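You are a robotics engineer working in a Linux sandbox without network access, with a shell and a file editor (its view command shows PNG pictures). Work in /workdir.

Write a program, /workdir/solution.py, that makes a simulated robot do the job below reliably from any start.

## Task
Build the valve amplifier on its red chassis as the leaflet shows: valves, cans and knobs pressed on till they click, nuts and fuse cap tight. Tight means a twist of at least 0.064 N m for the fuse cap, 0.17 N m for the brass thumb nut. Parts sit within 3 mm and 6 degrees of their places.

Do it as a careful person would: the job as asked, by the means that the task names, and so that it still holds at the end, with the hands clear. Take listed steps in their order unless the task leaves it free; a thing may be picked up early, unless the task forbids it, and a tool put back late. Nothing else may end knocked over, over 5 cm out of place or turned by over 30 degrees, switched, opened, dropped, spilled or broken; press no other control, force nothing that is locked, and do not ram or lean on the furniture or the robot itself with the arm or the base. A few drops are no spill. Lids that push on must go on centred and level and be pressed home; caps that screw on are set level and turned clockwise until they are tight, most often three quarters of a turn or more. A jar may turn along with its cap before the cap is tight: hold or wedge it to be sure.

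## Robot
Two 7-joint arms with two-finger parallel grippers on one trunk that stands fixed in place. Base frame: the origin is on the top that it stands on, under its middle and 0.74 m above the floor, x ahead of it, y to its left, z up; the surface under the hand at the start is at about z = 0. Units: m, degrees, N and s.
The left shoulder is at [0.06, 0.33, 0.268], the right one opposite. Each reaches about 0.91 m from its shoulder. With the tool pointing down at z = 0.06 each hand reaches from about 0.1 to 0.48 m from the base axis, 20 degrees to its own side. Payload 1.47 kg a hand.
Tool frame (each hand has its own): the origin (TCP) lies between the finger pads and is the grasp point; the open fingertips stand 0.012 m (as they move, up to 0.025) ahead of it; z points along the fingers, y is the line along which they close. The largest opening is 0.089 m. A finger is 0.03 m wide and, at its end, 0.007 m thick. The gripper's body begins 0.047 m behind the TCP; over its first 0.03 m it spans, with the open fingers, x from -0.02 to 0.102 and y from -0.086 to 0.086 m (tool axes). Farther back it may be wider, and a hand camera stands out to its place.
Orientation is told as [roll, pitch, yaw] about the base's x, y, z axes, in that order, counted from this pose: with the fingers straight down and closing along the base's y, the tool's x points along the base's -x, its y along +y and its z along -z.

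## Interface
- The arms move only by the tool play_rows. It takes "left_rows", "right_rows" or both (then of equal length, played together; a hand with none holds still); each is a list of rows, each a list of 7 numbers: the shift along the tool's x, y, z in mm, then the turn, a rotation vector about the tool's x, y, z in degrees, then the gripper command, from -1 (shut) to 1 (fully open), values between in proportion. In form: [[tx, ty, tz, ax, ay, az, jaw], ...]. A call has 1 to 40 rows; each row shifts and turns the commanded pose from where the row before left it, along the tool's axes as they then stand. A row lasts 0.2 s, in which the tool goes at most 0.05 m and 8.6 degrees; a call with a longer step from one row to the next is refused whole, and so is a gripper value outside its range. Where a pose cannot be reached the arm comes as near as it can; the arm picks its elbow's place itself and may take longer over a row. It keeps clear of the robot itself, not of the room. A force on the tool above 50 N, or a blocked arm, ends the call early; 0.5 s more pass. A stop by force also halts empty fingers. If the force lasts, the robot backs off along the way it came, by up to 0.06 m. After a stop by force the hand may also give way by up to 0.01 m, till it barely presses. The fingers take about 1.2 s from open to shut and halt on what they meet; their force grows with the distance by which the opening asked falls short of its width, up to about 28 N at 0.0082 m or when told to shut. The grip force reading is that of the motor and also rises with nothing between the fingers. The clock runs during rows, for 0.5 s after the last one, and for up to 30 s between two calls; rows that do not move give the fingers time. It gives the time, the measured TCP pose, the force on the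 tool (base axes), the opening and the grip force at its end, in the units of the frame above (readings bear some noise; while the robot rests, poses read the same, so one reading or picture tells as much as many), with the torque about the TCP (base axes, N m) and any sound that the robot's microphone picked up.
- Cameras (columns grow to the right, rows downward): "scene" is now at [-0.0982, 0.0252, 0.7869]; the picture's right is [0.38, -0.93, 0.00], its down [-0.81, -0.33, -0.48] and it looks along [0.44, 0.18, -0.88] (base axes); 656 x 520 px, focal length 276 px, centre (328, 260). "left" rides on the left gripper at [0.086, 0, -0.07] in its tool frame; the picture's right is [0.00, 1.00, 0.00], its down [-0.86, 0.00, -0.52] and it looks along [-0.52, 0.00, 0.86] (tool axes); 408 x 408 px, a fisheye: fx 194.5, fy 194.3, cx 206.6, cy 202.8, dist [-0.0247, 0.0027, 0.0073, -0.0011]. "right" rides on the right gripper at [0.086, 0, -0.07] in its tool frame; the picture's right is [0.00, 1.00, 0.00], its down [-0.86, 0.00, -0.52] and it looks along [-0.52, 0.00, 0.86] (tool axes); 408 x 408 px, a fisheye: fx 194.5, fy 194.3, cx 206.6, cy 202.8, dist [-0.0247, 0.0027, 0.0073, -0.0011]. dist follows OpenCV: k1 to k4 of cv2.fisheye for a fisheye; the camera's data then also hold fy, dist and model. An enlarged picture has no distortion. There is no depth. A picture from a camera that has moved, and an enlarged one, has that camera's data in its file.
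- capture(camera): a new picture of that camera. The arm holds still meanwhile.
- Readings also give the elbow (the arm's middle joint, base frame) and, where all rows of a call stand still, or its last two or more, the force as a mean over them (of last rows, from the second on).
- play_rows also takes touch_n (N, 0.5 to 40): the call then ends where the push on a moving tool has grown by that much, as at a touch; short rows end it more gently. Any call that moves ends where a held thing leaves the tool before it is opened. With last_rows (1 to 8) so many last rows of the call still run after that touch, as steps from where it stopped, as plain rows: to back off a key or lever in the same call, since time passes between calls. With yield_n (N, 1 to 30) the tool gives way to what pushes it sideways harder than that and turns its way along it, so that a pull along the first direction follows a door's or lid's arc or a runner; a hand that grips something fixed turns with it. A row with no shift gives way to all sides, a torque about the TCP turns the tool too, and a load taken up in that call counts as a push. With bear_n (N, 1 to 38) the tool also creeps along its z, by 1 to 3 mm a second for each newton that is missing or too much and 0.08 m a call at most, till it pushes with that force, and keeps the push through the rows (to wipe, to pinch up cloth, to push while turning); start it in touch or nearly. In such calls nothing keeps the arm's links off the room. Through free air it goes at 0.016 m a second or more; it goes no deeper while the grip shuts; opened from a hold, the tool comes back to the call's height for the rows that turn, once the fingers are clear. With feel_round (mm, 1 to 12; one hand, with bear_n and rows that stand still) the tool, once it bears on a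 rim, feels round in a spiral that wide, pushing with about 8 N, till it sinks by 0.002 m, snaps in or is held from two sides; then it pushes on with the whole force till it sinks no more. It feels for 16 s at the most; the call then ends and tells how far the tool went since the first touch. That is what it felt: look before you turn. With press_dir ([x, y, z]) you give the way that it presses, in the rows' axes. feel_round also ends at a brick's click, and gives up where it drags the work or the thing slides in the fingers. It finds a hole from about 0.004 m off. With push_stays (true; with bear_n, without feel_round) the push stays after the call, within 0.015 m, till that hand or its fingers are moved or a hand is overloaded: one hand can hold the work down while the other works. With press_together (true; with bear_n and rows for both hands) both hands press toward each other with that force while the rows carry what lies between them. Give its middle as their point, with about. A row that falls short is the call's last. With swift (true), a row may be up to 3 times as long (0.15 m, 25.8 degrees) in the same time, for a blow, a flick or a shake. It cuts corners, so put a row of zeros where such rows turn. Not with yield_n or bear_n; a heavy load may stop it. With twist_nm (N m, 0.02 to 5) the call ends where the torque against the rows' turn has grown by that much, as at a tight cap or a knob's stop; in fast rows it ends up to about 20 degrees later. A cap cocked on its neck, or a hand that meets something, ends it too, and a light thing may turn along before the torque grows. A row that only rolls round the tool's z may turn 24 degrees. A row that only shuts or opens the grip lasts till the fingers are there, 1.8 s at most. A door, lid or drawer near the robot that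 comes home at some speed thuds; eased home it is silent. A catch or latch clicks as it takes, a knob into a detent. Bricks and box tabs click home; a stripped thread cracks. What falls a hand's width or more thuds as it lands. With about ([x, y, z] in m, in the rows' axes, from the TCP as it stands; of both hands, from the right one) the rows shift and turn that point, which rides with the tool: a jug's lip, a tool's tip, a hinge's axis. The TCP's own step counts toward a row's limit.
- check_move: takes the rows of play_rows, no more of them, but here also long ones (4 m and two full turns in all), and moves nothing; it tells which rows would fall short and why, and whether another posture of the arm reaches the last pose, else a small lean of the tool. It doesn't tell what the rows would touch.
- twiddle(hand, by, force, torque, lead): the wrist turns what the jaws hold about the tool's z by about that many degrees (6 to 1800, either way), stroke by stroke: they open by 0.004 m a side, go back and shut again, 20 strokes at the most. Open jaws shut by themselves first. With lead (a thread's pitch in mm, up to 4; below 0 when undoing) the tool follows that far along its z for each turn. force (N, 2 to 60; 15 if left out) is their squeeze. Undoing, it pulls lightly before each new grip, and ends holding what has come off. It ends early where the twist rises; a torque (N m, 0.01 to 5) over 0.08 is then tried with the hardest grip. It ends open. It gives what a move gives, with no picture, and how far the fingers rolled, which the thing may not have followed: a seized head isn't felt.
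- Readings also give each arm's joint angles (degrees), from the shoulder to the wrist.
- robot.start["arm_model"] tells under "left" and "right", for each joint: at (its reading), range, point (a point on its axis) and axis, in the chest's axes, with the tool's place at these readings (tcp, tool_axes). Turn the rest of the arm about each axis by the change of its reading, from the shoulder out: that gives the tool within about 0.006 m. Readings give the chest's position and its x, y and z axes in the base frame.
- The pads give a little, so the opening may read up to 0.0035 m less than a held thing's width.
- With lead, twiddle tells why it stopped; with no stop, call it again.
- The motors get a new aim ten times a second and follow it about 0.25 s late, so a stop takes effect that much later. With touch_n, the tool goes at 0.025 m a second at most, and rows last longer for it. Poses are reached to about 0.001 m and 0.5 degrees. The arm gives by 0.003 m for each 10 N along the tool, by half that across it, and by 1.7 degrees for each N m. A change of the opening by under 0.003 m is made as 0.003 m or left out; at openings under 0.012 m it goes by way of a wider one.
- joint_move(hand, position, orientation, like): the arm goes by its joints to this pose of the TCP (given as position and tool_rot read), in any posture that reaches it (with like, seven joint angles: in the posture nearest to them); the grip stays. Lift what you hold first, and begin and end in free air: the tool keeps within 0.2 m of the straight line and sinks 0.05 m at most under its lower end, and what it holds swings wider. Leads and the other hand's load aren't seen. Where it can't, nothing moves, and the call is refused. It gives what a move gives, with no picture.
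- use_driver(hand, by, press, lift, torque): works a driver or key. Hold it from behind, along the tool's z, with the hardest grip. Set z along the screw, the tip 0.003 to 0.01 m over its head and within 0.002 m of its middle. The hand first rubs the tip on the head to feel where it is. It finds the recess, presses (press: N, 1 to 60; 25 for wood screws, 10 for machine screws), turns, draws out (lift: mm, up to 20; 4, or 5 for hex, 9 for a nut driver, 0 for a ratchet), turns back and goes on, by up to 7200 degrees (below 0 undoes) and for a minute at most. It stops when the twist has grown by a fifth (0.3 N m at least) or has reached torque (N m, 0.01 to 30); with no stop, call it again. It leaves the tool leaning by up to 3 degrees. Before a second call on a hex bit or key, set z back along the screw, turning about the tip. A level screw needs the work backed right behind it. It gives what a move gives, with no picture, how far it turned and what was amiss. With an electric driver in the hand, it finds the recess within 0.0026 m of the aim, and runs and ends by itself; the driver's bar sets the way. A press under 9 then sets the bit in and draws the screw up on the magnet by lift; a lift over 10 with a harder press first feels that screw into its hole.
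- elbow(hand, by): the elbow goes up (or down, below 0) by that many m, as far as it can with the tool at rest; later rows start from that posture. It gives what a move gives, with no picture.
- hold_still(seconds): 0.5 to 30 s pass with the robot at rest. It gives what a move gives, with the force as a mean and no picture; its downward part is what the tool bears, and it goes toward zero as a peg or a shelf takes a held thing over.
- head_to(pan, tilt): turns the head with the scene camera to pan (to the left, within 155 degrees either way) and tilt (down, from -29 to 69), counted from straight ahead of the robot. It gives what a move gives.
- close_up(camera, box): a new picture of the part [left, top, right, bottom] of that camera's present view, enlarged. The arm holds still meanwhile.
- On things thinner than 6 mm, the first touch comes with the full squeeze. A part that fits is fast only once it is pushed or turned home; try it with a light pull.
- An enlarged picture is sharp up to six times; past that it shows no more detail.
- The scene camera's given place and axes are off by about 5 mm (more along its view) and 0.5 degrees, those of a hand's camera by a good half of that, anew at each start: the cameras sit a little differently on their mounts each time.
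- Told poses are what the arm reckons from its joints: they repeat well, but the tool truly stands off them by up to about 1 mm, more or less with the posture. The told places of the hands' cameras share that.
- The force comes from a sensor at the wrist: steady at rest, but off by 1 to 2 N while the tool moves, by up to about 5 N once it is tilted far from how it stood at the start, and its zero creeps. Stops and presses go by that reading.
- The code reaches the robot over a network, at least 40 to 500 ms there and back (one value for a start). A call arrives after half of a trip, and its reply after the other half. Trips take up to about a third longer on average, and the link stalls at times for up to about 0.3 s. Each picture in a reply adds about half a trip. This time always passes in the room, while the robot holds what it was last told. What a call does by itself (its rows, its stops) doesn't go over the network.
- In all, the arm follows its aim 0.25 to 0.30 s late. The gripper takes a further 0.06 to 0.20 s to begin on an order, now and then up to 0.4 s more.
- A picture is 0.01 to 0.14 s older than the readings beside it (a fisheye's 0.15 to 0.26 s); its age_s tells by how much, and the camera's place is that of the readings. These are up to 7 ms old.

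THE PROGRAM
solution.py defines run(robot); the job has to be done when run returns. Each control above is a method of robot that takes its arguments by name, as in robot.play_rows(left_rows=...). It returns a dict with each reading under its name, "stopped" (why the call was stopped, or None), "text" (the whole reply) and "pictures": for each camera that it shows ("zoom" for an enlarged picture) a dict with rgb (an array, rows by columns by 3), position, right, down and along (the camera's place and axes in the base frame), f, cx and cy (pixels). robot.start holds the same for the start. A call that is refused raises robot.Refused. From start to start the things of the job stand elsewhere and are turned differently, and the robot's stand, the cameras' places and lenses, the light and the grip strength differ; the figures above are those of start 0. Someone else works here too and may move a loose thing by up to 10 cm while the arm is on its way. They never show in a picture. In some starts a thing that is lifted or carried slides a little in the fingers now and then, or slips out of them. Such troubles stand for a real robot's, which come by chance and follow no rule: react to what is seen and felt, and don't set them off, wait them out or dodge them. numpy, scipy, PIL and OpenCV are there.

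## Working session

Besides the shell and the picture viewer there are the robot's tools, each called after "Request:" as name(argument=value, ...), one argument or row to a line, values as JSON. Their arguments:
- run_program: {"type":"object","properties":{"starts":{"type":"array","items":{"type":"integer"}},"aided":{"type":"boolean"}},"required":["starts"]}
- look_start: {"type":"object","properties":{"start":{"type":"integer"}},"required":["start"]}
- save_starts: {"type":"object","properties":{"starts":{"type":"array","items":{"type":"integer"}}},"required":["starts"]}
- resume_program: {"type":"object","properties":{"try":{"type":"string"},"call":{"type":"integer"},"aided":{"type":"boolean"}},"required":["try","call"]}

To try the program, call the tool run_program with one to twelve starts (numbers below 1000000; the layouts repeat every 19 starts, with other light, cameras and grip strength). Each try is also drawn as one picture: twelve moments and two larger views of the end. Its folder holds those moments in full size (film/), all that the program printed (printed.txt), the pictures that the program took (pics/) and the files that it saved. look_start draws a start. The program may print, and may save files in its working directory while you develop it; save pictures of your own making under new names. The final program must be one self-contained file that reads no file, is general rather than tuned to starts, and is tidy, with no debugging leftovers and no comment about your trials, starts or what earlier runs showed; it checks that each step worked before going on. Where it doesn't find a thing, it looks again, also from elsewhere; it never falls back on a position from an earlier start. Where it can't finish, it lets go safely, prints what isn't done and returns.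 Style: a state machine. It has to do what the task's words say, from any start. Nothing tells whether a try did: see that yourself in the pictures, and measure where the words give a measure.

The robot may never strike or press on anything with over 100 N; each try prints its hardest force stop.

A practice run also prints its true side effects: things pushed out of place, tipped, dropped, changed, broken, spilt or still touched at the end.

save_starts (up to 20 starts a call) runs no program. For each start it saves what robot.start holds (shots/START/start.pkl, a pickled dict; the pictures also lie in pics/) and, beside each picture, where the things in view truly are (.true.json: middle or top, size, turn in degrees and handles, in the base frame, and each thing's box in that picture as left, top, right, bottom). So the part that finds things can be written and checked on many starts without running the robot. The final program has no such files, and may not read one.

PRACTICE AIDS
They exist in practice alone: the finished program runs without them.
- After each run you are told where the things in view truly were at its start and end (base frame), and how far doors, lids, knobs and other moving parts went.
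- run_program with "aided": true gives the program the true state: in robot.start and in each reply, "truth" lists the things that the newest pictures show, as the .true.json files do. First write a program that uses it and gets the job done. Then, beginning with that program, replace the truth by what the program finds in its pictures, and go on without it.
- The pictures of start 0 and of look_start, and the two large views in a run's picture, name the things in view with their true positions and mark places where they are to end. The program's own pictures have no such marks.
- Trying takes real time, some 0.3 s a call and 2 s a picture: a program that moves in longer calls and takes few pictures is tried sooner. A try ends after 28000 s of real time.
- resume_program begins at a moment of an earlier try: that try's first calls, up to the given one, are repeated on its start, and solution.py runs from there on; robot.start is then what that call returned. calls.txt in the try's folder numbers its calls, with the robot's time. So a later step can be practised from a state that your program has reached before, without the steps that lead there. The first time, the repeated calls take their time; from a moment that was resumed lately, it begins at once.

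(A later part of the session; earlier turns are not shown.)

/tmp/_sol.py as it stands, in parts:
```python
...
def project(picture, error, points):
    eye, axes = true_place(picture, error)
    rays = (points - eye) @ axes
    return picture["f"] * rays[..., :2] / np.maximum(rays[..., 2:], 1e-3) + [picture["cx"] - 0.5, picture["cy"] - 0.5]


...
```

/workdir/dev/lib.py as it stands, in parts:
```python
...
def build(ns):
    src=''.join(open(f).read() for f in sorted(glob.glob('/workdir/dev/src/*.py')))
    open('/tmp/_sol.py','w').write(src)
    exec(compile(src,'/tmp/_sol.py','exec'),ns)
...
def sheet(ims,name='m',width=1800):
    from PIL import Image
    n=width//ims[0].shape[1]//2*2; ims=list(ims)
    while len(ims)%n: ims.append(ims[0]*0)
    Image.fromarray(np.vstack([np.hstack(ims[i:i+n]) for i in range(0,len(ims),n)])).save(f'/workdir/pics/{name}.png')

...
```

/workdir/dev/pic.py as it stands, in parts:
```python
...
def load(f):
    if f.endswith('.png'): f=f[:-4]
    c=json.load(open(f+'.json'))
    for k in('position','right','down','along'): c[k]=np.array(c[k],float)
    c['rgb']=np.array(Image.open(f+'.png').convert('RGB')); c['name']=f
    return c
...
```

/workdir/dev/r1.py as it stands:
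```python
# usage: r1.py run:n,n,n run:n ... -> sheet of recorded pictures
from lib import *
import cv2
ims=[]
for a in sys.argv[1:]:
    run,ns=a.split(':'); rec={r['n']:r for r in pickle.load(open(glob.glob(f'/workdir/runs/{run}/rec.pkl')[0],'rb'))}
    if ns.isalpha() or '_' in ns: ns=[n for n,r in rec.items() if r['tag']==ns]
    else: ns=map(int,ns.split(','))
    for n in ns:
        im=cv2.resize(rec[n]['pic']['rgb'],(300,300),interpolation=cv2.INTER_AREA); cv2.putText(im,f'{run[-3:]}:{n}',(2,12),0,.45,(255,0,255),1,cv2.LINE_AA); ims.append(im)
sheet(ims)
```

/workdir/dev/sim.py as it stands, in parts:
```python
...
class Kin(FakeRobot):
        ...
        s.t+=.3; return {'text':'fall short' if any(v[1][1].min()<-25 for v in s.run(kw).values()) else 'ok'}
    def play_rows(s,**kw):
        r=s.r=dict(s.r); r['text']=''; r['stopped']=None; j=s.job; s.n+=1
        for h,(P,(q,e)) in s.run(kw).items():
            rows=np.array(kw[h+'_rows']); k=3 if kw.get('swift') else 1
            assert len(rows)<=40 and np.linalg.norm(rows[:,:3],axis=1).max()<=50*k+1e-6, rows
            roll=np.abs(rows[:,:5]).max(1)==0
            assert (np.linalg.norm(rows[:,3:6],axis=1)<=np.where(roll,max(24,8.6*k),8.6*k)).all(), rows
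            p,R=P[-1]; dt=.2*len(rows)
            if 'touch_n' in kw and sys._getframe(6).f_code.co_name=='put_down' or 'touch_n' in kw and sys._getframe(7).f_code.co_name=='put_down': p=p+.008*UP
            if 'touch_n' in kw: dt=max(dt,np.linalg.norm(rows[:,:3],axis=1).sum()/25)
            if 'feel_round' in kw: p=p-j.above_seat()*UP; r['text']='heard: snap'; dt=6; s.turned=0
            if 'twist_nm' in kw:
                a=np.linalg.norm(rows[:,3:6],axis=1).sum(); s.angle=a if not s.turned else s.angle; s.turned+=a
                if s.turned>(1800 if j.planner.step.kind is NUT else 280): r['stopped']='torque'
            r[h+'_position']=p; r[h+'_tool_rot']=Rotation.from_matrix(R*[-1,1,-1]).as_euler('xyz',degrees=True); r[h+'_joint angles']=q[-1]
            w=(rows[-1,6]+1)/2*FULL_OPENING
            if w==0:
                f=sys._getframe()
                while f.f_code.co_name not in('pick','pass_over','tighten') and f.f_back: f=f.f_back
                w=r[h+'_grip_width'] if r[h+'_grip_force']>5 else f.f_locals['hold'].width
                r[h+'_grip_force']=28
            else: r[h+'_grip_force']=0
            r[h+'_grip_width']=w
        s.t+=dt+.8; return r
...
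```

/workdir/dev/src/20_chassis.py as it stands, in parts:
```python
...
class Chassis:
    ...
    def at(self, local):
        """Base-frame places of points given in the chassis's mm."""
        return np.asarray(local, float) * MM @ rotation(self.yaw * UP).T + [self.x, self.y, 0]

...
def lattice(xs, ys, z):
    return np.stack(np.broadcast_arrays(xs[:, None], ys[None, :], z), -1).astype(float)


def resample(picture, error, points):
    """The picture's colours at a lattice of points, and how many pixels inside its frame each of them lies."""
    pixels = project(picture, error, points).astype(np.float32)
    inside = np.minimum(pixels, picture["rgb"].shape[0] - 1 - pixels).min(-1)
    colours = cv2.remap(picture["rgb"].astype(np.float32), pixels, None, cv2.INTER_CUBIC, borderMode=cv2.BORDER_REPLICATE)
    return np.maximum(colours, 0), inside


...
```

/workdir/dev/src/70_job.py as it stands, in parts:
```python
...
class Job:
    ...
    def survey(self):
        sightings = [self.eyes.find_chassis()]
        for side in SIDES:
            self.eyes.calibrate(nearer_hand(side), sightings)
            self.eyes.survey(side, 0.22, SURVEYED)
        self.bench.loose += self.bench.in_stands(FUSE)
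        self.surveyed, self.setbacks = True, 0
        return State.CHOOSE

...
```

```bash
cd /workdir/runs; f(){ awk -v a=$2 -v b=$3 '{n=$1; gsub(/[\[\]]/,"",n); if (n+0>=a && n+0<=b) print}' $1/log.txt | grep -v "cpu " | sed 's/play_rows //; s/press_dir=\[[^]]*\]//; s/stopped in row \([0-9]*\) ([a-z]* hand):/STOP\1/; s/_rows//g' | cut -c1-${4:-230}; }; declare -f f > ../dev/f.sh; f 021_start100 104 150; echo ...;  f 021_start100 320 338
```

```text
104 152.2 check_move right=9  every row is in reach
105 154.5 right=6 swift=True  R [309.9,8.9,255.4] [0.2,44.9,-89.9] F[0.4,0.1,-0.3] T[0.02,0.05,0.06] w22.0/27.6 q[100,-49,-58,155,-20,23,-32]
106 154.5 check_move left=13  every row is in reach
107 157.4 left=9 swift=True  L [310.0,100.4,319.6] [45.0,0.1,-180.0] F[-0.2,-1.0,-0.1] T[0.09,-0.01,-0.01] w47.6/0.1 q[14,-45,3,150,49,68,-1]
108 157.4 close_up camera=right 
   [108] HOLD phi90[-26,4]x11  err[ 0.  -1.1 -1.1] tilt 45/44 -> phi91[-27,3]x12  err[ 0.  -0.7 -1. ] tilt 46/44
109 159.0 left=2  L [310.4,64.5,283.6] [46.3,-0.1,179.9] F[-0.6,-1.8,0.3] T[0.2,-0.07,0.03] w47.6/0.1 q[17,-40,7,154,57,59,-4]
110 160.6 left=1 touch_n=4  L [310.0,52.0,269.8] [46.3,-0.1,180.0] F[-0.6,-1.2,-0.3] T[0.08,-0.05,0.04] w47.6/0.0 q[19,-38,9,154,60,56,-6]
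111 162.3 left=1  L [310.1,51.8,270.3] [46.4,0.0,-180.0] F[-0.6,-2.6,0.7] T[0.04,-0.02,0.07] w22.8/28.0 q[19,-38,9,154,60,56,-6]
112 163.7 right=1  R [309.8,8.9,254.7] [0.2,44.8,-89.9] F[0.2,0.2,-0.5] T[0.02,0.03,0.04] w32.8/0.3 q[100,-49,-58,155,-20,22,-32]
113 164.9 right=2  R [309.3,-33.4,297.0] [0.3,44.9,-89.9] F[0.0,-0.2,-0.5] T[0.07,0.02,0.01] w32.8/0.1 q[91,-59,-50,154,-20,36,-33]
   [113]  L phi-0[5,42]x-0
   [113] == DECIDE fuse cap
   [113] == FIT fuse cap
114 167.5 right=8 swift=True  R [398.9,-453.0,280.5] [-0.2,0.0,159.8] F[0.1,-0.1,0.2] T[0.0,0.01,0.01] w32.8/0.0 q[38,-36,-46,129,-25,78,24]
115 167.5 check_move left=10  every row is in reach
116 170.7 left=10 swift=True  L [228.2,325.4,229.2] [0.1,-0.1,40.0] F[-0.4,-0.2,-0.3] T[0.03,-0.06,0.0] w22.8/27.8 q[24,-72,-15,162,-14,89,-120]
117 170.7 close_up camera=left 
   [117] CHASSIS 274.3 223.9 -90.28 ([0.275, 0.225, 0.077], -90.0) 
118 170.7 check_move left=10  every row is in reach
119 173.7 left=7 swift=True  L [215.8,133.3,142.7] [-0.3,0.0,10.3] F[-0.4,-0.1,-0.1] T[0.01,-0.06,0.0] w22.8/27.1 q[50,-40,2,166,2,54,-119]
120 173.7 close_up camera=left 
   [120] HOLD phi-0[5,42]x-0  err[-0.1  0.2 -0.8] tilt 0/3 -> phi2[4,42]x-0  err[ 0.2  0.2 -0.5] tilt 2/3
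121 175.5 left=1 touch_n=4  L [217.0,134.7,125.7] [0.0,1.6,9.8] F[-0.2,-0.1,-0.3] T[0.02,-0.03,0.0] w22.8/28.0 q[50,-37,0,167,2,51,-121]
122 181.9 left=3 bear_n=8  feel_round=3  L [216.3,135.6,97.2] [-0.2,1.9,9.9] F[-0.6,0.1,1.1] T[-0.09,-0.13,0.01] w22.8/27.5 q[50,-32,0,170,2,44,-122] the left tool went since the first touch: [-0.0015, 0.0014, -0.0059] STOP3 it sa
123 183.0 left=1  L [216.3,135.7,97.2] [-0.2,1.9,9.9] F[-0.2,-0.1,-0.1] T[0.01,-0.02,0.0] w33.6/0.1 q[50,-32,0,170,2,44,-122]
124 184.2 left=2  L [216.3,136.0,147.5] [-0.4,1.8,9.9] F[-0.3,-0.3,0.2] T[0.04,-0.05,-0.01] w33.6/0.1 q[50,-40,-1,165,2,56,-121]
   [124] == TIGHTEN fuse cap
125 184.2 check_move left=7  every row is in reach
126 187.0 left=7 swift=True  L [237.9,312.3,229.0] [0.0,0.1,30.0] F[-0.1,-0.5,-0.3] T[0.08,-0.02,0.0] w33.6/0.0 q[28,-68,-15,162,-14,86,-127]
127 187.0 close_up camera=left 
   [127] CHASSIS 274.3 224.1 -90.38 ([0.275, 0.225, 0.077], -90.0) 
128 187.0 check_move left=18  every row is in reach
129 191.3 left=7 swift=True  L [215.2,134.5,126.5] [0.5,0.0,25.0] F[-0.2,-0.2,-0.1] T[0.02,-0.03,0.0] w33.6/0.0 q[47,-38,5,167,4,51,-106]
130 193.1 left=1 touch_n=4  L [216.2,134.2,101.4] [0.0,0.1,25.0] F[-0.2,-0.3,0.0] T[0.03,-0.03,0.0] w33.6/0.0 q[47,-34,5,170,4,44,-107]
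131 194.4 left=1  L [215.4,135.4,100.8] [-0.1,0.1,25.0] F[-1.8,3.1,0.8] T[0.05,-0.04,0.0] w22.4/27.7 q[47,-34,5,170,4,44,-107]
132 196.2 left=5 bear_n=4  twist_nm=0.1  L [215.4,135.4,100.6] [-0.1,0.1,-14.9] F[-1.2,3.4,3.7] T[0.2,0.02,0.01] w22.4/28.3 q[55,-34,-4,170,-3,44,-142]
133 198.0 left=1  L [215.4,135.4,100.6] [-0.1,0.1,-14.9] F[-0.3,-0.2,-0.2] T[0.03,-0.05,0.0] w32.3/0.1 q[54,-34,-4,170,-3,44,-142]
134 200.0 left=6 swift=True  L [216.1,133.6,100.6] [-0.2,-0.3,25.0] F[-0.3,-0.1,-0.4] T[0.01,-0.04,0.0] w32.3/0.0 q[48,-34,5,170,4,44,-106]
135 201.5 left=1  L [215.3,135.1,100.3] [0.2,-0.2,24.9] F[-2.0,5.2,1.8] T[-0.03,0.0,0.02] w22.8/27.9 q[48,-34,5,170,4,44,-106]
136 203.3 left=5 bear_n=4  twist_nm=0.1  L [215.2,135.3,100.1] [0.1,-0.1,-15.1] F[-1.7,4.2,2.9] T[0.24,-0.01,0.02] w22.8/27.7 q[55,-34,-4,170,-4,44,-141]
137 204.9 left=1  L [215.3,135.4,100.1] [0.1,0.0,-15.1] F[-0.4,-0.1,0.2] T[0.01,-0.07,0.0] w33.6/0.0 q[55,-34,-4,170,-4,44,-141]
138 207.0 left=7 swift=True  L [216.9,131.9,101.3] [-0.4,-0.1,25.2] F[-0.3,-0.2,-0.1] T[0.04,-0.05,0.0] w33.6/0.0 q[48,-34,4,170,3,43,-106]
139 208.4 left=1  L [215.2,135.2,100.8] [0.2,-0.1,25.1] F[-3.6,8.1,4.3] T[0.15,-0.03,-0.01] w22.8/28.3 q[48,-34,4,170,3,44,-106]
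140 210.1 left=5 bear_n=4  twist_nm=0.1  L [215.2,135.4,100.7] [0.2,0.1,-14.8] F[-4.4,4.3,1.9] T[0.15,-0.03,0.02] w22.8/28.1 q[56,-34,-5,170,-4,44,-140]
141 212.2 left=1  L [215.2,135.5,100.6] [0.2,0.1,-14.8] F[-0.5,-0.2,-0.3] T[0.02,-0.08,0.0] w33.2/0.1 q[56,-34,-5,170,-4,44,-140]
142 214.2 left=6 swift=True  L [217.8,131.8,102.3] [-0.7,0.0,24.6] F[-0.3,-0.2,-0.2] T[0.03,-0.06,0.0] w33.2/0.0 q[49,-34,3,170,3,43,-106]
143 215.8 left=1  L [215.6,135.4,101.9] [0.1,0.1,24.5] F[-4.4,9.0,4.9] T[0.29,0.02,0.01] w22.8/28.1 q[49,-34,3,170,2,44,-106]
144 217.6 left=5 bear_n=4  twist_nm=0.1  L [215.5,135.3,101.7] [0.1,-0.2,-15.1] F[-1.8,8.2,2.7] T[0.35,-0.01,0.01] w22.8/27.8 q[56,-34,-6,170,-5,44,-140]
145 219.4 left=1  L [215.5,135.4,101.7] [0.1,-0.2,-15.1] F[-0.4,-0.2,-0.4] T[0.03,-0.06,0.0] w33.6/0.0 q[56,-34,-6,170,-5,44,-140]
146 221.5 left=7 swift=True  L [217.3,131.0,102.4] [-0.5,-0.2,24.8] F[-0.3,0.0,-0.1] T[-0.01,-0.06,0.01] w33.6/0.0 q[50,-34,3,170,2,43,-105]
147 222.9 left=1  L [215.3,135.2,101.2] [0.4,0.1,24.8] F[-5.6,9.5,4.5] T[0.38,0.1,0.0] w22.4/27.9 q[49,-34,2,170,2,44,-105]
148 224.7 left=5 bear_n=4  twist_nm=0.1  L [215.2,135.4,101.0] [0.4,0.1,-15.2] F[-6.0,9.9,4.7] T[0.29,0.02,0.02] w22.4/27.9 q[57,-34,-6,170,-5,44,-140]
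149 226.5 left=1  L [215.2,135.4,101.0] [0.4,0.1,-15.2] F[-0.2,-0.3,-0.2] T[0.03,-0.04,0.01] w32.8/0.0 q[57,-34,-6,170,-5,44,-140]
150 228.8 left=7 swift=True  L [218.0,131.1,102.5] [-0.9,-0.2,25.2] F[-1.0,2.4,-1.2] T[0.02,-0.1,-0.01] w33.2/1.0 q[50,-34,2,170,2,43,-105]
...
320 532.4 left=5 bear_n=4  twist_nm=0.1  L [215.5,134.1,104.9] [0.2,-0.1,-15.1] F[-5.9,17.8,2.5] T[0.38,0.14,0.03] w22.8/27.7 q[64,-35,-15,169,-12,46,-134]
321 534.0 left=1  L [215.5,134.2,104.8] [0.2,-0.1,-15.0] F[-0.5,-0.4,-0.3] T[0.06,-0.09,0.02] w32.3/0.1 q[64,-35,-15,169,-12,46,-134]
322 536.2 left=7 swift=True  L [218.9,129.4,105.0] [-0.9,0.2,24.9] F[-2.8,7.4,4.1] T[0.29,0.0,-0.02] w34.0/4.6 q[57,-34,-7,169,-5,44,-100]
323 537.8 left=1  L [216.0,134.4,104.9] [-0.1,-0.1,24.9] F[-8.5,21.0,11.7] T[0.66,0.18,-0.01] w22.4/27.0 q[57,-35,-6,170,-5,45,-100]
324 539.5 left=5 bear_n=4  twist_nm=0.1  L [216.1,134.2,104.8] [-0.2,0.1,-15.3] F[-6.0,17.5,4.1] T[0.45,-0.03,0.02] w22.4/27.9 q[64,-35,-16,169,-12,46,-135]
325 541.3 left=1  L [216.1,134.4,104.7] [-0.2,0.2,-15.3] F[-0.8,-0.2,-0.2] T[0.03,-0.13,0.01] w32.3/0.1 q[64,-35,-16,169,-12,46,-135]
326 543.5 left=7 swift=True  L [218.2,129.3,104.7] [-1.0,-0.1,25.0] F[-3.0,7.5,4.3] T[0.23,0.01,0.0] w34.0/3.8 q[57,-34,-6,169,-5,44,-100]
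327 545.1 left=1  L [215.7,134.2,104.9] [-0.3,0.0,25.0] F[-7.8,19.9,11.5] T[0.66,0.14,0.02] w22.4/28.1 q[57,-35,-6,170,-5,45,-100]
328 547.0 left=5 bear_n=4  twist_nm=0.1  L [215.7,134.3,104.8] [0.0,0.0,-14.7] F[-6.2,15.5,3.9] T[0.67,0.03,0.03] w22.4/28.2 q[64,-35,-15,169,-12,46,-134]
329 548.8 left=1  L [215.7,134.5,104.7] [-0.1,0.0,-14.7] F[-0.7,-0.4,-0.2] T[0.05,-0.11,0.01] w33.6/0.0 q[64,-36,-15,169,-12,46,-134]
330 550.7 left=6 swift=True  L [218.4,128.9,104.6] [-1.1,-0.1,24.5] F[-3.0,5.6,3.3] T[0.27,-0.07,-0.01] w34.9/3.4 q[57,-34,-7,169,-5,43,-100]
331 552.3 left=1  L [220.4,127.7,108.6] [-1.7,-0.3,24.8] F[-0.6,5.7,8.9] T[0.1,-0.22,-0.05] w8.4/27.4 q[57,-35,-7,169,-5,44,-100]
   [331] SETBACK the part is not in its place
   [331] == RECOVER fuse cap
332 554.1 left=1  L [220.3,127.5,109.3] [-1.5,-0.3,24.8] F[-1.0,0.6,2.6] T[0.08,-0.05,0.01] w16.0/0.0 q[57,-35,-6,169,-5,44,-100]
333 555.5 left=3  L [218.7,127.5,164.9] [-1.7,-0.4,24.8] F[-0.6,-0.4,-0.2] T[0.05,-0.11,0.02] w16.0/0.0 q[57,-43,-6,164,-4,58,-100]
   [333] == CHOOSE fuse cap
   [333] == SEARCH fuse cap
334 555.5 check_move right=14 left=14  every row is in reach
335 559.7 right=14 left=14 swift=True  L [343.4,613.4,277.9] [-0.2,-0.2,-135.1] F[-0.5,-0.5,-0.1] T[0.08,-0.08,0.02] w16.0/0.0 q[-17,-16,-25,124,-7,71,6] R [129.7,81.1,176.4] [0.0,0.1,139.8] F[-0.8,-0.3,-0.4] T[0.04,-0.12,0.01] w3
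336 559.7 close_up camera=right 
337 559.7 check_move right=7  every row is in reach
338 562.7 right=7 swift=True  R [241.7,178.4,238.4] [0.0,-0.1,-120.1] F[-0.7,-0.4,-0.2] T[0.07,-0.11,0.01] w32.8/0.1 q[58,14,14,99,-3,68,13]
```

```bash
cd /workdir/dev; python - <<'E'
from lib import *
for r,a,b in(('021_start100',100,340),('021_start111',105,145),('021_start114',58,80)):
    print(r,[(x['n'],x['tag']) for x in pickle.load(open(f'/workdir/runs/{r}/rec.pkl','rb')) if a<=x['n']<=b])
E
```

```text
021_start100 [(108, 'check_hold'), (117, 'check_chassis'), (120, 'check_hold'), (127, 'check_chassis'), (336, 'survey')]
021_start111 [(113, 'check_chassis'), (116, 'check_hold'), (119, 'check_hold'), (121, 'check_hold'), (124, 'check_chassis'), (127, 'check_hold'), (134, 'check_chassis'), (143, 'survey')]
021_start114 [(61, 'check_chassis'), (64, 'find_chassis'), (67, 'find_chassis'), (70, 'find_chassis'), (73, 'find_chassis'), (76, 'find_chassis'), (79, 'find_chassis')]
```

```bash
cd /workdir/runs; . ../dev/f.sh; grep "twist_nm" 021_start100/log.txt | sed 's/.*T\[[^,]*,[^,]*,\([^]]*\)\].*/\1/' | tr '\n' ' '; echo; f 021_start105 112 126 330; echo; f 021_start111 92 100; f 021_start111 116 139 260; echo; f 021_start114 56 66
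```

```text
0.01 0.02 0.02 0.01 0.02 0.02 0.01 0.01 0.0 0.02 0.0 0.01 0.02 0.01 0.01 0.03 0.02 0.01 0.01 0.0 0.01 0.02 0.02 0.03 0.02 0.02 0.01 0.0 0.0 -0.01 0.0 0.02 0.03 0.03 0.03 0.01 0.02 0.02 0.01 -0.01 0.02 0.03 0.0 -0.01 0.03 0.01 0.02 0.03 0.02 0.03 
112 173.4 check_move left=15  every row is in reach
113 177.3 left=15 swift=True  L [322.5,284.2,230.0] [0.0,0.2,-49.2] F[0.0,-0.3,-0.5] T[0.05,0.01,-0.03] w22.8/27.4 q[-27,-49,30,151,22,76,118]
114 177.3 close_up camera=left 
   [114] CHASSIS 290.1 231.6 -146.67 ([0.29, 0.231, 0.077], -147.0) 
115 177.3 check_move left=11  every row is in reach
116 180.2 left=8 swift=True  L [188.3,244.6,139.8] [0.1,-45.1,-110.2] F[0.0,-0.3,-0.5] T[-0.01,0.0,-0.02] w22.8/27.4 q[-12,-47,-11,175,26,83,41]
117 180.2 close_up camera=left 
   [117] HOLD phi-45[-2,46]x8  err[ 0.1 -0.6 -0.7] tilt 0/1 -> phi-44[-3,45]x7  err[ 0.1 -0.7  0.3] tilt 1/1
118 182.0 left=1 touch_n=4  L [187.7,244.5,122.4] [-0.3,-43.9,-110.0] F[0.2,-0.3,-0.5] T[-0.01,0.05,-0.05] w22.8/28.3 q[-12,-45,-10,177,27,78,40]
119 201.4 left=3 bear_n=8  feel_round=3  L [187.1,245.7,94.6] [-0.6,-44.9,-107.2] F[-1.6,-0.7,7.5] T[-0.12,0.14,-0.05] w22.8/27.4 q[-10,-39,-14,179,28,71,37] the left tool went since the first touch: [-0.0004, 0.0009, -0.0005]
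120 203.1 left=1  L [187.1,245.7,94.5] [-0.6,-44.9,-107.2] F[0.0,-0.3,-0.5] T[-0.01,0.01,-0.01] w33.2/0.0 q[-10,-39,-14,179,28,71,37]
121 204.2 left=2  L [187.1,244.4,142.1] [-0.6,-44.1,-107.1] F[0.3,-0.2,-0.5] T[-0.02,0.04,-0.03] w33.2/0.2 q[-12,-51,-12,176,25,83,46]
   [121] == TIGHTEN fuse cap
122 204.2 check_move left=7  every row is in reach
123 206.7 left=7 swift=True  L [241.3,266.8,229.4] [-0.1,-0.6,-107.0] F[0.0,-0.2,-0.2] T[0.02,0.0,-0.01] w33.2/0.1 q[-8,-66,19,160,18,85,71]
124 206.7 close_up camera=left 
   [124] CHASSIS 290.1 231.3 -146.64 ([0.29, 0.231, 0.077], -146.0) 
125 206.7 check_move left=24  left hand would fall short: row 17, 18, 19, 20 (row 17: the arm would meet the robot's body; short by 0.005 m and 0.0 degrees; another posture of the arm reaches the last pose)
   [125] SETBACK no hand can get at the part to turn it
   [125] == RECOVER fuse cap
   [125] == CHOOSE fuse cap
   [125] == TIGHTEN fuse cap
126 206.7 check_move left=2  every row is in reach

92 132.4 check_move right=13  every row is in reach
93 136.0 right=13 swift=True  R [239.4,-98.1,144.2] [0.6,0.0,20.0] F[0.0,0.0,-0.1] T[0.01,0.01,-0.01] w48.3/0.0 q[61,-30,-9,159,-5,50,-144]
94 136.0 close_up camera=right 
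   [94] INSPECT fuse cap [ 257.9 -106.9   19.7] -> [ 259.  -111.4   20.5] [-0.98, -0.21, 0.01] s1.77 err[-1.  -0.4  0.5] tilt 89/88
   [94] == PICK fuse cap
95 136.0 check_move right=19  every row is in reach
96 141.2 right=13 swift=True  R [273.3,-108.0,69.0] [0.2,-0.9,-168.0] F[0.1,-0.1,-0.2] T[0.01,0.02,0.0] w30.4/0.0 q[24,-14,24,160,11,34,26]
97 143.1 right=2 touch_n=4  R [273.4,-108.6,36.2] [0.1,-0.4,-168.0] F[-0.1,-0.2,0.0] T[0.03,-0.01,-0.01] w30.4/0.0 q[22,-6,25,162,7,25,29]
98 144.5 right=1  R [273.4,-108.6,36.3] [0.1,-0.5,-168.0] F[0.1,-0.1,0.2] T[0.0,0.03,-0.01] w21.6/27.8 q[22,-6,25,162,7,25,29]
99 145.5 right=2  R [273.8,-108.8,85.7] [0.1,-0.5,-168.0] F[0.0,-0.2,-0.2] T[0.04,0.0,0.0] w21.6/27.8 q[24,-17,23,160,12,37,25]
   [99]  R phi-90[-30,1]x-15
   [99] == DECIDE fuse cap
   [99] == PASS_OVER fuse cap
100 145.5 check_move right=13  every row is in reach
116 164.9 close_up camera=left 
   [116] HOLD phi30[2,49]x-7  err[-0.1 -0.2 -1.9] tilt 0/1 -> phi39[1,48]x-8  err[ 0.9  1.  -1.8] tilt 10/1
117 166.4 left=2 touch_n=4  L [206.4,278.3,126.3] [0.0,39.4,49.8] F[0.5,0.8,0.1] T[-0.11,0.03,-0.02] w22.7/27.6 q[7,-33,-22,166,13,76,-146]
118 185.4 left=3 bear_n=8  feel_round=3  L [202.7,279.4,103.4] [-0.6,39.7,48.6] F[0.5,-2.8,10.2] T[-0.37,0.07,0.0] w22.7/28.0 q[8,-29,-25,168,13,71,-149] the left tool went since the first touch: [-0.0036, 0.0012, -0.0012]
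119 185.4 close_up camera=left 
   [119] HOLD phi39[1,48]x-8  err[ 0.1  0.1 -2. ] tilt 1/7 -> phi39[0,48]x-8  err[ 0.1  0.1 -1.7] tilt 1/7
   [119] SETBACK the part did not go home
   [119] == RECOVER fuse cap
120 186.6 left=2  L [201.8,279.0,160.2] [0.1,39.5,49.8] F[0.8,0.9,0.0] T[-0.13,0.06,-0.04] w22.7/28.1 q[7,-39,-22,164,12,84,-142]
121 186.6 close_up camera=left 
   [121] HOLD phi39[1,48]x-8  err[ 0.2  0.9 -2.2] tilt 0/7 -> phi39[1,48]x-8  err[ 0.1  0.8 -2.2] tilt 1/7
   [121] == DECIDE fuse cap
   [121] == FIT fuse cap
122 186.6 check_move left=15  every row is in reach
123 190.8 left=15 swift=True  L [391.6,245.1,229.2] [0.0,0.1,-50.1] F[0.1,-0.2,0.3] T[0.04,0.02,0.01] w22.7/28.0 q[-46,-42,50,139,32,74,116]
124 190.8 close_up camera=left 
   [124] CHASSIS 283.3 203.6 176.10 ([0.284, 0.204, 0.077], 176.0) 
125 190.8 check_move left=18  every row is in reach
126 194.7 left=15 swift=True  L [203.5,278.8,142.5] [-0.1,39.1,60.0] F[0.1,0.3,0.1] T[-0.06,-0.01,-0.03] w22.7/27.7 q[4,-43,-25,169,12,79,-136]
127 194.7 close_up camera=left 
   [127] HOLD phi39[1,48]x-8  err[-0.   0.4 -2. ] tilt 0/7 -> phi39[1,48]x-8  err[-0.   0.4 -2. ] tilt 0/7
128 196.2 left=1 touch_n=4  L [204.1,279.2,126.3] [0.0,39.1,60.1] F[0.4,0.6,0.3] T[-0.08,0.02,-0.05] w22.7/27.8 q[4,-40,-26,170,12,75,-138]
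129 215.2 left=3 bear_n=8  feel_round=5  L [206.5,276.2,100.3] [-0.2,39.0,57.0] F[4.4,0.1,5.7] T[-0.09,-0.07,-0.07] w22.7/28.6 q[8,-33,-28,170,13,68,-143] the left tool went since the first touch: [0.0018, -0.0035, -0.0042]
130 217.2 left=1  L [206.3,276.2,100.3] [-0.3,39.0,57.0] F[0.6,0.6,0.2] T[-0.07,0.05,-0.06] w33.6/0.1 q[8,-33,-28,171,13,68,-143]
131 218.2 left=2  L [203.9,276.2,148.2] [0.6,39.0,57.6] F[0.4,0.5,0.1] T[-0.08,0.02,-0.05] w33.6/0.2 q[6,-42,-25,167,12,80,-136]
   [131] == TIGHTEN fuse cap
132 218.2 check_move left=17  every row is in reach
133 222.4 left=17 swift=True  L [377.2,234.5,228.9] [0.0,-0.1,-62.4] F[-0.2,0.2,0.1] T[-0.04,-0.02,0.0] w33.6/0.1 q[-46,-47,51,140,36,77,102]
134 222.4 close_up camera=left 
   [134] CHASSIS 283.4 203.4 176.00 ([0.284, 0.204, 0.077], 176.0) 
135 222.4 check_move left=20  every row is in reach
136 226.3 left=9 swift=True  L [201.7,284.7,119.0] [0.1,-45.4,-105.3] F[0.4,0.5,-0.1] T[-0.1,0.03,-0.07] w33.6/0.2 q[-38,-35,6,172,32,82,25]
137 227.9 left=1 touch_n=4  L [201.9,285.0,94.5] [-0.5,-45.0,-104.4] F[1.0,0.3,0.1] T[-0.07,0.09,-0.14] w33.6/0.0 q[-37,-29,7,173,33,76,23]
138 229.3 left=1  L [201.9,285.0,94.3] [-0.5,-45.0,-104.4] F[0.5,0.5,0.2] T[-0.08,0.03,-0.08] w0.0/23.0 q[-37,-29,7,173,34,76,23]
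   [138] SETBACK the part is not in its place
   [138] == RECOVER fuse cap
139 230.5 left=1  L [201.9,285.0,94.3] [-0.5,-45.0,-104.4] F[0.7,0.2,0.1] T[-0.06,0.05,-0.11] w8.0/0.1 q[-37,-29,7,173,34,76,23]

56 69.7 right=1 touch_n=4  R [375.2,-109.1,37.0] [0.1,-0.2,89.9] F[0.2,0.3,0.2] T[-0.04,0.02,-0.01] w53.9/0.1 q[39,6,-4,147,1,27,124]
57 71.8 right=1  R [374.4,-109.6,36.8] [0.1,-0.1,89.9] F[0.0,-0.3,0.6] T[-0.18,0.03,-0.02] w38.1/27.9 q[39,6,-4,147,1,27,124]
58 73.1 right=2  R [374.6,-109.4,86.7] [0.1,-0.1,89.9] F[0.2,0.1,-1.4] T[-0.07,0.02,-0.01] w38.1/28.1 q[39,-2,-4,146,0,37,125]
   [58]  R phi90[25,55]x-40
   [58] == DECIDE guard
   [58] == FIT guard
59 73.1 check_move right=15  every row is in reach
60 77.3 right=15 swift=True  R [360.2,142.5,231.2] [0.4,0.4,-70.3] F[0.3,0.1,-1.4] T[0.04,0.05,-0.01] w38.1/27.7 q[55,17,3,95,-1,68,-52]
61 77.3 close_up camera=right 
62 77.3 check_move right=5  every row is in reach
63 79.8 right=5 swift=True  R [199.3,143.9,389.7] [-0.2,-0.1,-59.8] F[0.1,0.1,-1.3] T[0.03,0.05,-0.02] w38.1/27.4 q[62,5,12,84,-1,91,-46]
64 79.8 close_up camera=right 
65 79.8 check_move right=6  every row is in reach
66 84.0 right=6 swift=True  R [447.0,54.2,229.9] [-0.1,-0.1,-59.8] F[0.0,0.1,-1.3] T[0.04,0.03,-0.01] w38.1/27.9 q[43,14,2,98,-1,67,-75]
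```

```bash
cd /workdir/dev; python r1.py 021_start111:116,119,121,127,134 021_start114:61
```

```text
(no output)
```

View /workdir/pics/m.png

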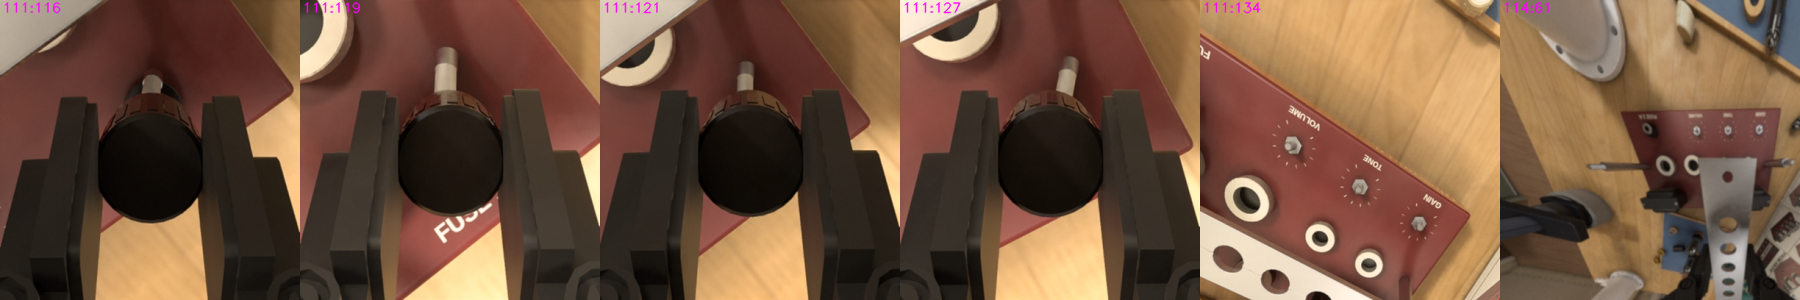

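```bash
cd /workdir/dev; python - <<'E'
from lib import *
for x in pickle.load(open(f'/workdir/runs/021_start111/rec.pkl','rb')):
    if 70<=x['n']<=146: print(x['n'],x['tag'],[(t['name'],t['centre'],t['tilt']) for t in x['truth'] if t['name'].startswith('fuse')])
E
cd ../runs; . ../dev/f.sh; f 021_start111 84 91 300; f 021_start100 84 91 300; f 021_start105 84 91 300;  f 021_start111 105 112 200; cd ../dev; python r1.py 021_start111:check_hold
```

```text
70 inspect [('fuse', [0.23, 0.01, 0.025], 0), ('fuse cap', [0.26, -0.11, 0.02], 88)]
73 inspect [('fuse', [0.23, 0.01, 0.025], 0), ('fuse cap', [0.26, -0.11, 0.02], 88)]
81 check_chassis [('fuse', [0.378, 0.237, 0.196], 29), ('fuse cap', [0.26, -0.111, 0.02], 88)]
84 check_hold [('fuse', [0.196, 0.267, 0.094], 1), ('fuse cap', [0.26, -0.111, 0.02], 88)]
91 inspect [('fuse', [0.194, 0.263, 0.066], 16), ('fuse cap', [0.26, -0.111, 0.02], 88)]
94 inspect [('fuse', [0.194, 0.263, 0.066], 16), ('fuse cap', [0.26, -0.111, 0.02], 88)]
104 check_hold [('fuse', [0.194, 0.263, 0.066], 16), ('fuse cap', [0.311, -0.061, 0.25], 45)]
113 check_chassis [('fuse', [0.194, 0.263, 0.066], 16), ('fuse cap', [0.279, 0.238, 0.197], 30)]
116 check_hold [('fuse', [0.194, 0.263, 0.066], 16), ('fuse cap', [0.198, 0.268, 0.115], 1)]
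119 check_hold [('fuse', [0.187, 0.259, 0.056], 55), ('fuse cap', [0.194, 0.269, 0.076], 7)]
121 check_hold [('fuse', [0.187, 0.259, 0.056], 54), ('fuse cap', [0.193, 0.268, 0.133], 7)]
124 check_chassis [('fuse', [0.187, 0.259, 0.056], 54), ('fuse cap', [0.396, 0.24, 0.199], 32)]
127 check_hold [('fuse', [0.187, 0.259, 0.056], 54), ('fuse cap', [0.197, 0.267, 0.115], 7)]
134 check_chassis [('fuse', [0.196, 0.231, 0.048], 90), ('fuse cap', [0.199, 0.247, 0.062], 68)]
143 survey [('fuse', [0.196, 0.231, 0.048], 90), ('fuse cap', [0.199, 0.247, 0.062], 68)]
146 survey [('fuse', [0.196, 0.231, 0.048], 90), ('fuse cap', [0.199, 0.247, 0.062], 68)]
84 104.8 close_up camera=left 
   [84] HOLD phi-30[0,47]x3  err[0.8 1.1 0.2] tilt 0/1 -> phi-30[-1,46]x3  err[0.8 1.1 0.9] tilt 0/1
85 106.3 left=1 touch_n=4  L [207.6,275.5,106.4] [-0.1,-29.5,-140.1] F[0.4,0.5,-0.2] T[-0.08,0.04,-0.03] w6.4/27.3 q[-37,-41,35,168,35,81,10]
86 124.1 left=3 bear_n=8  feel_round=3  L [207.3,273.6,91.3] [-0.2,-30.9,-141.6] F[-0.2,0.5,0.9] T[-0.11,0.03,0.0] w6.1/27.2 q[-35,-35,35,168,34,76,10] the left tool went since the first touch: [-0.0009, -0.002, -0.0126] STOP3 it sank and bears again, or is held from two sides
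87 125.3 left=1  L [207.3,273.6,91.3] [-0.2,-30.9,-141.6] F[0.2,1.1,-0.1] T[-0.14,0.01,0.02] w16.0/0.0 q[-35,-35,35,168,34,76,10]
88 126.2 left=2  L [207.0,273.5,141.7] [-0.1,-30.7,-141.6] F[0.4,1.0,-0.1] T[-0.13,0.04,0.0] w16.0/0.1 q[-34,-43,29,164,30,88,12]
   [88] == CHOOSE fuse cap
   [88] == INSPECT fuse cap
89 126.2 check_move right=8 left=8  every row is in reach
90 132.4 right=8 left=8 swift=True  L [343.7,613.3,278.7] [-0.1,-0.3,-135.0] F[0.0,-0.2,-0.1] T[0.04,0.0,-0.01] w16.0/0.1 q[-59,-15,13,124,3,71,-3] R [276.3,-56.2,144.1] [0.3,0.2,159.9] F[0.3,-0.3,0.0] T[0.05,0.05,-0.01] w48.3/0.1 q[22,-19,30,148,12,49,62]
91 132.4 close_up camera=right 
84 112.0 check_move right=10  right hand would fall short: row 2, 3, 4, 5, 6, 7, 8, 9, 10 (row 2: the arm would meet the other arm; short by 0.025 m and 1.0 degrees; another posture of the arm reaches the last pose)
85 112.0 check_move right=10  right hand would fall short: row 2, 3, 4, 5, 6, 7, 8, 9, 10 (row 2: the arm would meet the other arm; short by 0.025 m and 1.0 degrees; another posture of the arm reaches the last pose)
86 112.0 check_move right=16  every row is in reach
87 117.1 right=13 swift=True  R [215.6,134.1,124.4] [-0.2,-0.4,179.8] F[0.1,-0.2,0.2] T[0.04,0.02,0.0] w6.4/27.3 q[91,12,-20,121,6,48,67]
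88 117.1 close_up camera=right 
   [88] HOLD phi-0[4,42]x-0  err[-0.9  0.2 -0.1] tilt 0/1 -> phi-0[4,42]x-0  err[-0.9  0.2 -0.1] tilt 0/1
89 119.0 right=1 touch_n=4  R [216.8,134.8,107.4] [-0.2,-0.3,179.9] F[-0.1,-0.1,-0.1] T[0.01,-0.01,0.01] w6.4/27.1 q[90,14,-20,122,7,45,66]
90 129.2 right=3 bear_n=8  feel_round=3  R [215.2,133.3,89.3] [-2.0,0.8,179.7] F[-0.2,-0.6,1.7] T[0.07,0.04,0.0] w6.0/27.7 q[90,14,-18,125,7,39,67] the right tool went since the first touch: [-0.0017, -0.0018, -0.001] STOP3 it sank and bears again, or is held from two sides
91 130.3 right=1  R [215.2,133.3,89.1] [-2.0,0.8,179.7] F[0.0,-0.4,0.1] T[0.06,0.0,0.0] w16.0/0.1 q[90,14,-18,125,7,39,67]
84 129.0 left=6 swift=True  L [187.3,243.3,124.1] [0.3,-45.2,-109.9] F[0.2,-0.1,-0.6] T[-0.04,0.05,-0.04] w6.4/27.7 q[-10,-45,-13,177,26,78,40]
85 129.0 close_up camera=left 
   [85] HOLD phi-45[2,49]x11  err[ 0.7 -0.  -1.1] tilt 0/1 -> phi-43[2,49]x11  err[ 0.6 -0.3 -0.6] tilt 2/1
86 130.7 left=1 touch_n=4  L [187.6,244.3,108.2] [0.1,-42.9,-110.3] F[0.0,-0.2,-0.4] T[0.01,0.01,-0.03] w6.4/27.1 q[-9,-44,-12,178,27,74,40]
87 137.2 left=3 bear_n=8  feel_round=3  L [186.2,243.1,90.5] [0.7,-43.9,-110.3] F[-0.4,-0.3,0.4] T[-0.02,0.04,-0.03] w6.4/27.5 q[-8,-39,-13,180,28,69,36] the left tool went since the first touch: [-0.0015, -0.0015, -0.0146] STOP3 it sank and bears again, or is held from two sides
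88 138.3 left=1  L [186.4,243.1,90.4] [0.7,-43.9,-110.3] F[-0.1,-0.2,-0.5] T[0.0,0.0,0.0] w15.9/0.0 q[-8,-39,-13,180,28,69,36]
89 139.4 left=2  L [186.5,243.3,139.7] [0.7,-43.7,-110.2] F[0.0,-0.3,-0.7] T[-0.02,0.03,-0.02] w15.9/0.1 q[-11,-51,-11,176,26,83,44]
   [89] == CHOOSE fuse cap
   [89] == INSPECT fuse cap
90 139.4 check_move right=8 left=8  every row is in reach
91 145.6 right=8 left=8 swift=True  L [343.5,612.8,279.6] [0.2,-0.2,-135.2] F[0.0,-0.2,-0.4] T[0.04,0.01,-0.03] w15.9/0.0 q[-17,-16,-25,124,-7,72,6] R [369.5,-214.8,135.7] [0.1,-0.1,160.0] F[0.0,-0.1,0.4] T[0.03,-0.02,0.0] w88.8/0.0 q[20,-19,1,153,0,47,40]
105 152.1 left=2  L [305.5,-30.4,292.0] [29.5,-4.3,-128.4] F[0.3,-0.7,-0.3] T[0.04,0.03,0.02] w46.7/0.1 q[-27,-76,56,138,73,78,60]
106 153.6 left=1 touch_n=4  L [304.0,-45.1,276.7] [28.8,-4.5,-128.4] F[0.3,-0.4,-0.3] T[0.0,0.03,-0.01] w46.7/0.2 q[-28,-76,59,137,75,77,61]
107 155.0 left=1  L [304.5,-44.6,276.6] [28.8,-4.5,-128.3] F[-0.7,0.6,-0.2] T[-0.1,-0.04,-0.03] w22.7/27.6 q[-28,-76,59,137,75,77,61]
108 156.2 right=1  R [322.2,-78.8,248.7] [45.1,-44.9,89.9] F[-0.1,-0.7,-0.9] T[0.12,0.09,-0.1] w33.3/0.1 q[7,4,8,121,42,99,76]
109 157.3 right=3  R [364.1,-108.6,278.3] [45.1,-44.9,89.9] F[0.1,-0.7,-0.9] T[0.12,0.11,-0.09] w33.3/0.1 q[5,9,6,110,40,106,76]
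   [109]  L phi30[2,49]x-7
   [109] == DECIDE fuse cap
   [109] == FIT fuse cap
110 159.4 right=6 swift=True  R [398.4,-453.4,280.5] [-0.1,0.0,159.9] F[0.7,-0.5,-0.2] T[0.06,0.08,0.0] w33.3/0.0 q[-6,-23,-12,131,-5,72,4]
111 159.4 check_move left=6  every row is in reach
112 161.3 left=6 swift=True  L [282.8,243.8,228.1] [0.1,-0.2,-128.1] F[0.2,-0.1,-0.2] T[0.03,0.03,0.0] w22.7/27.9 q[-37,-69,40,153,37,90,32]
```

View /workdir/pics/m.png

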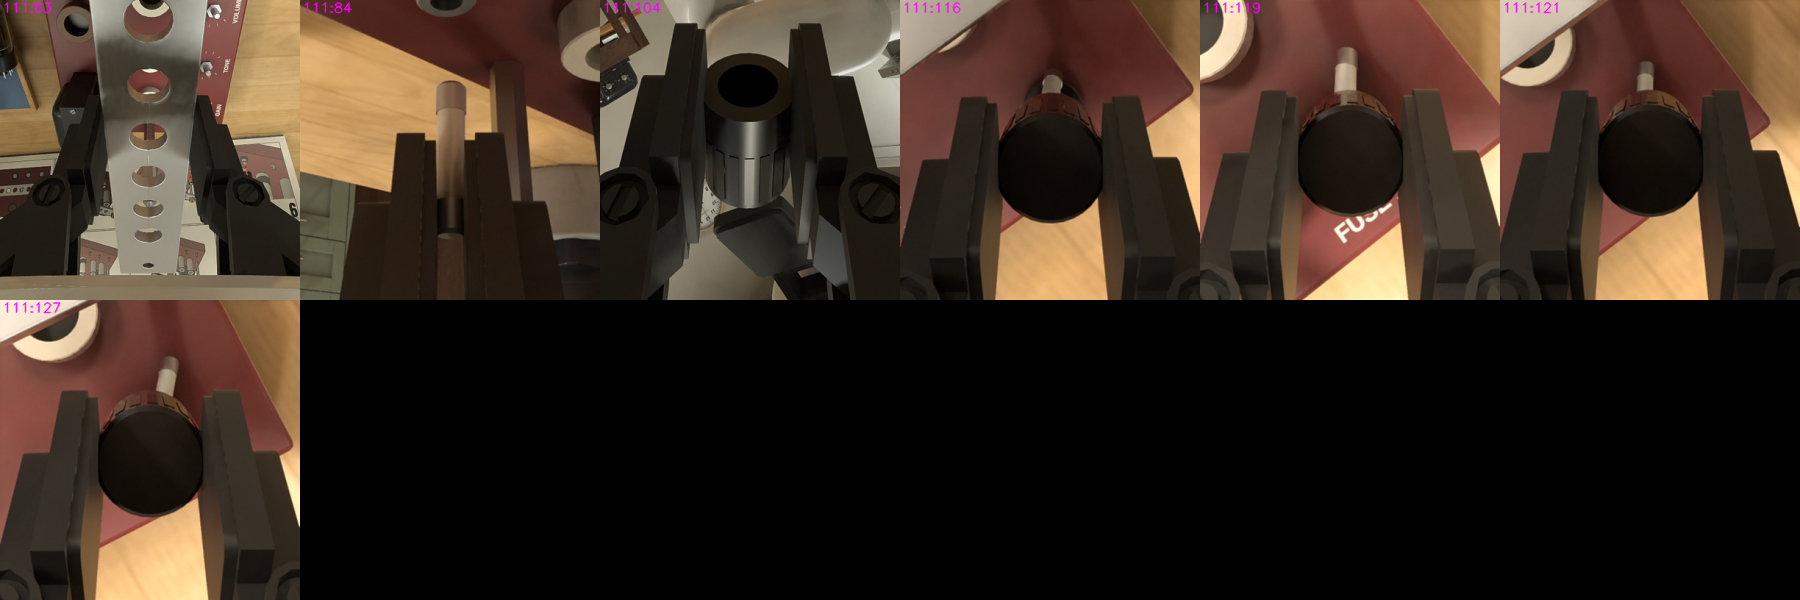

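```bash
cd /workdir/dev; cat h3.py; cat > b1.py <<'E'
from lib import *
build(globals())
ims=[]
for r in('021_start100','021_start105','021_start111','020_start100','020_start105','019_start103','019_start104'):
  for x in pickle.load(open(f'/workdir/runs/{r}/rec.pkl','rb')):
    t=[t for t in x['truth'] if 'chassis' in t['name']]
    if not t or x['tag'] not in('check_chassis','check_hold','calibrate'): continue
    c=Chassis(*t[0]['centre'][:2],t[0]['yaw']); h=c.at([90,-58,58]); px=project(x['pic'],x['error'],h); n=x['pic']['rgb'].shape[0]
    if (px>30).all() and (px<n-30).all() and len(ims)<12:
        s=np.arange(-15,15,.1); col,_=resample(x['pic'],x['error'],c.at(lattice(90+s,-58+s,58)))
        im=np.clip(255*(col/160)**.6,0,255).astype(np.uint8).copy()
        for rr in(4,7): cv2.circle(im,(150,150),rr*10,(0,255,0),1)
        cv2.putText(im,f"{r[-3:]}:{x['n']}",(2,12),0,.45,(255,0,255),1); ims.append(im)
sheet(ims)
E
python b1.py
```

```text
from h1 import *
def check(r,h):
    e=Eyes(types.SimpleNamespace(pose=lambda hand:r['pose'],cameras={r['hand']:types.SimpleNamespace(error=r['error'],wood=r['wood'],place=(r['pic']['position']-r['pose'][0])@r['pose'][1])},photograph=lambda *a:r['pic']),None,None)
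    return e.check_hold(r['hand'],h)
if __name__=='__main__':
    E=[]
    for name,r,h,t in cases(sys.argv[1] if len(sys.argv)>1 else '*'):
        if abs(t['tilt']-180)<3: continue
        p,R=r['pose']; t0=time.time(); g=check(r,h); dt=time.time()-t0
        e0,e1=((x.part(p,R).centre-t['centre'])@R*1e3 for x in(h,g)); E.append([e0,e1])
        if os.environ.get('V') or np.abs(e1).max()>2 or np.abs(e0).max()>3: print(name,h.kind.name[:9].ljust(9),f'phi{np.degrees(np.arctan2(h.axis[0],-h.axis[2])):4.0f}',e0,'->',e1,f"tilt {angle_between(h.part(p,R).axis,UP):.0f}->{angle_between(g.part(p,R).axis,UP):.0f}/{t['tilt']} {dt:.2f}s")
    E=np.array(E); print(len(E),np.sqrt((E**2).mean(0)).round(2).tolist())
```

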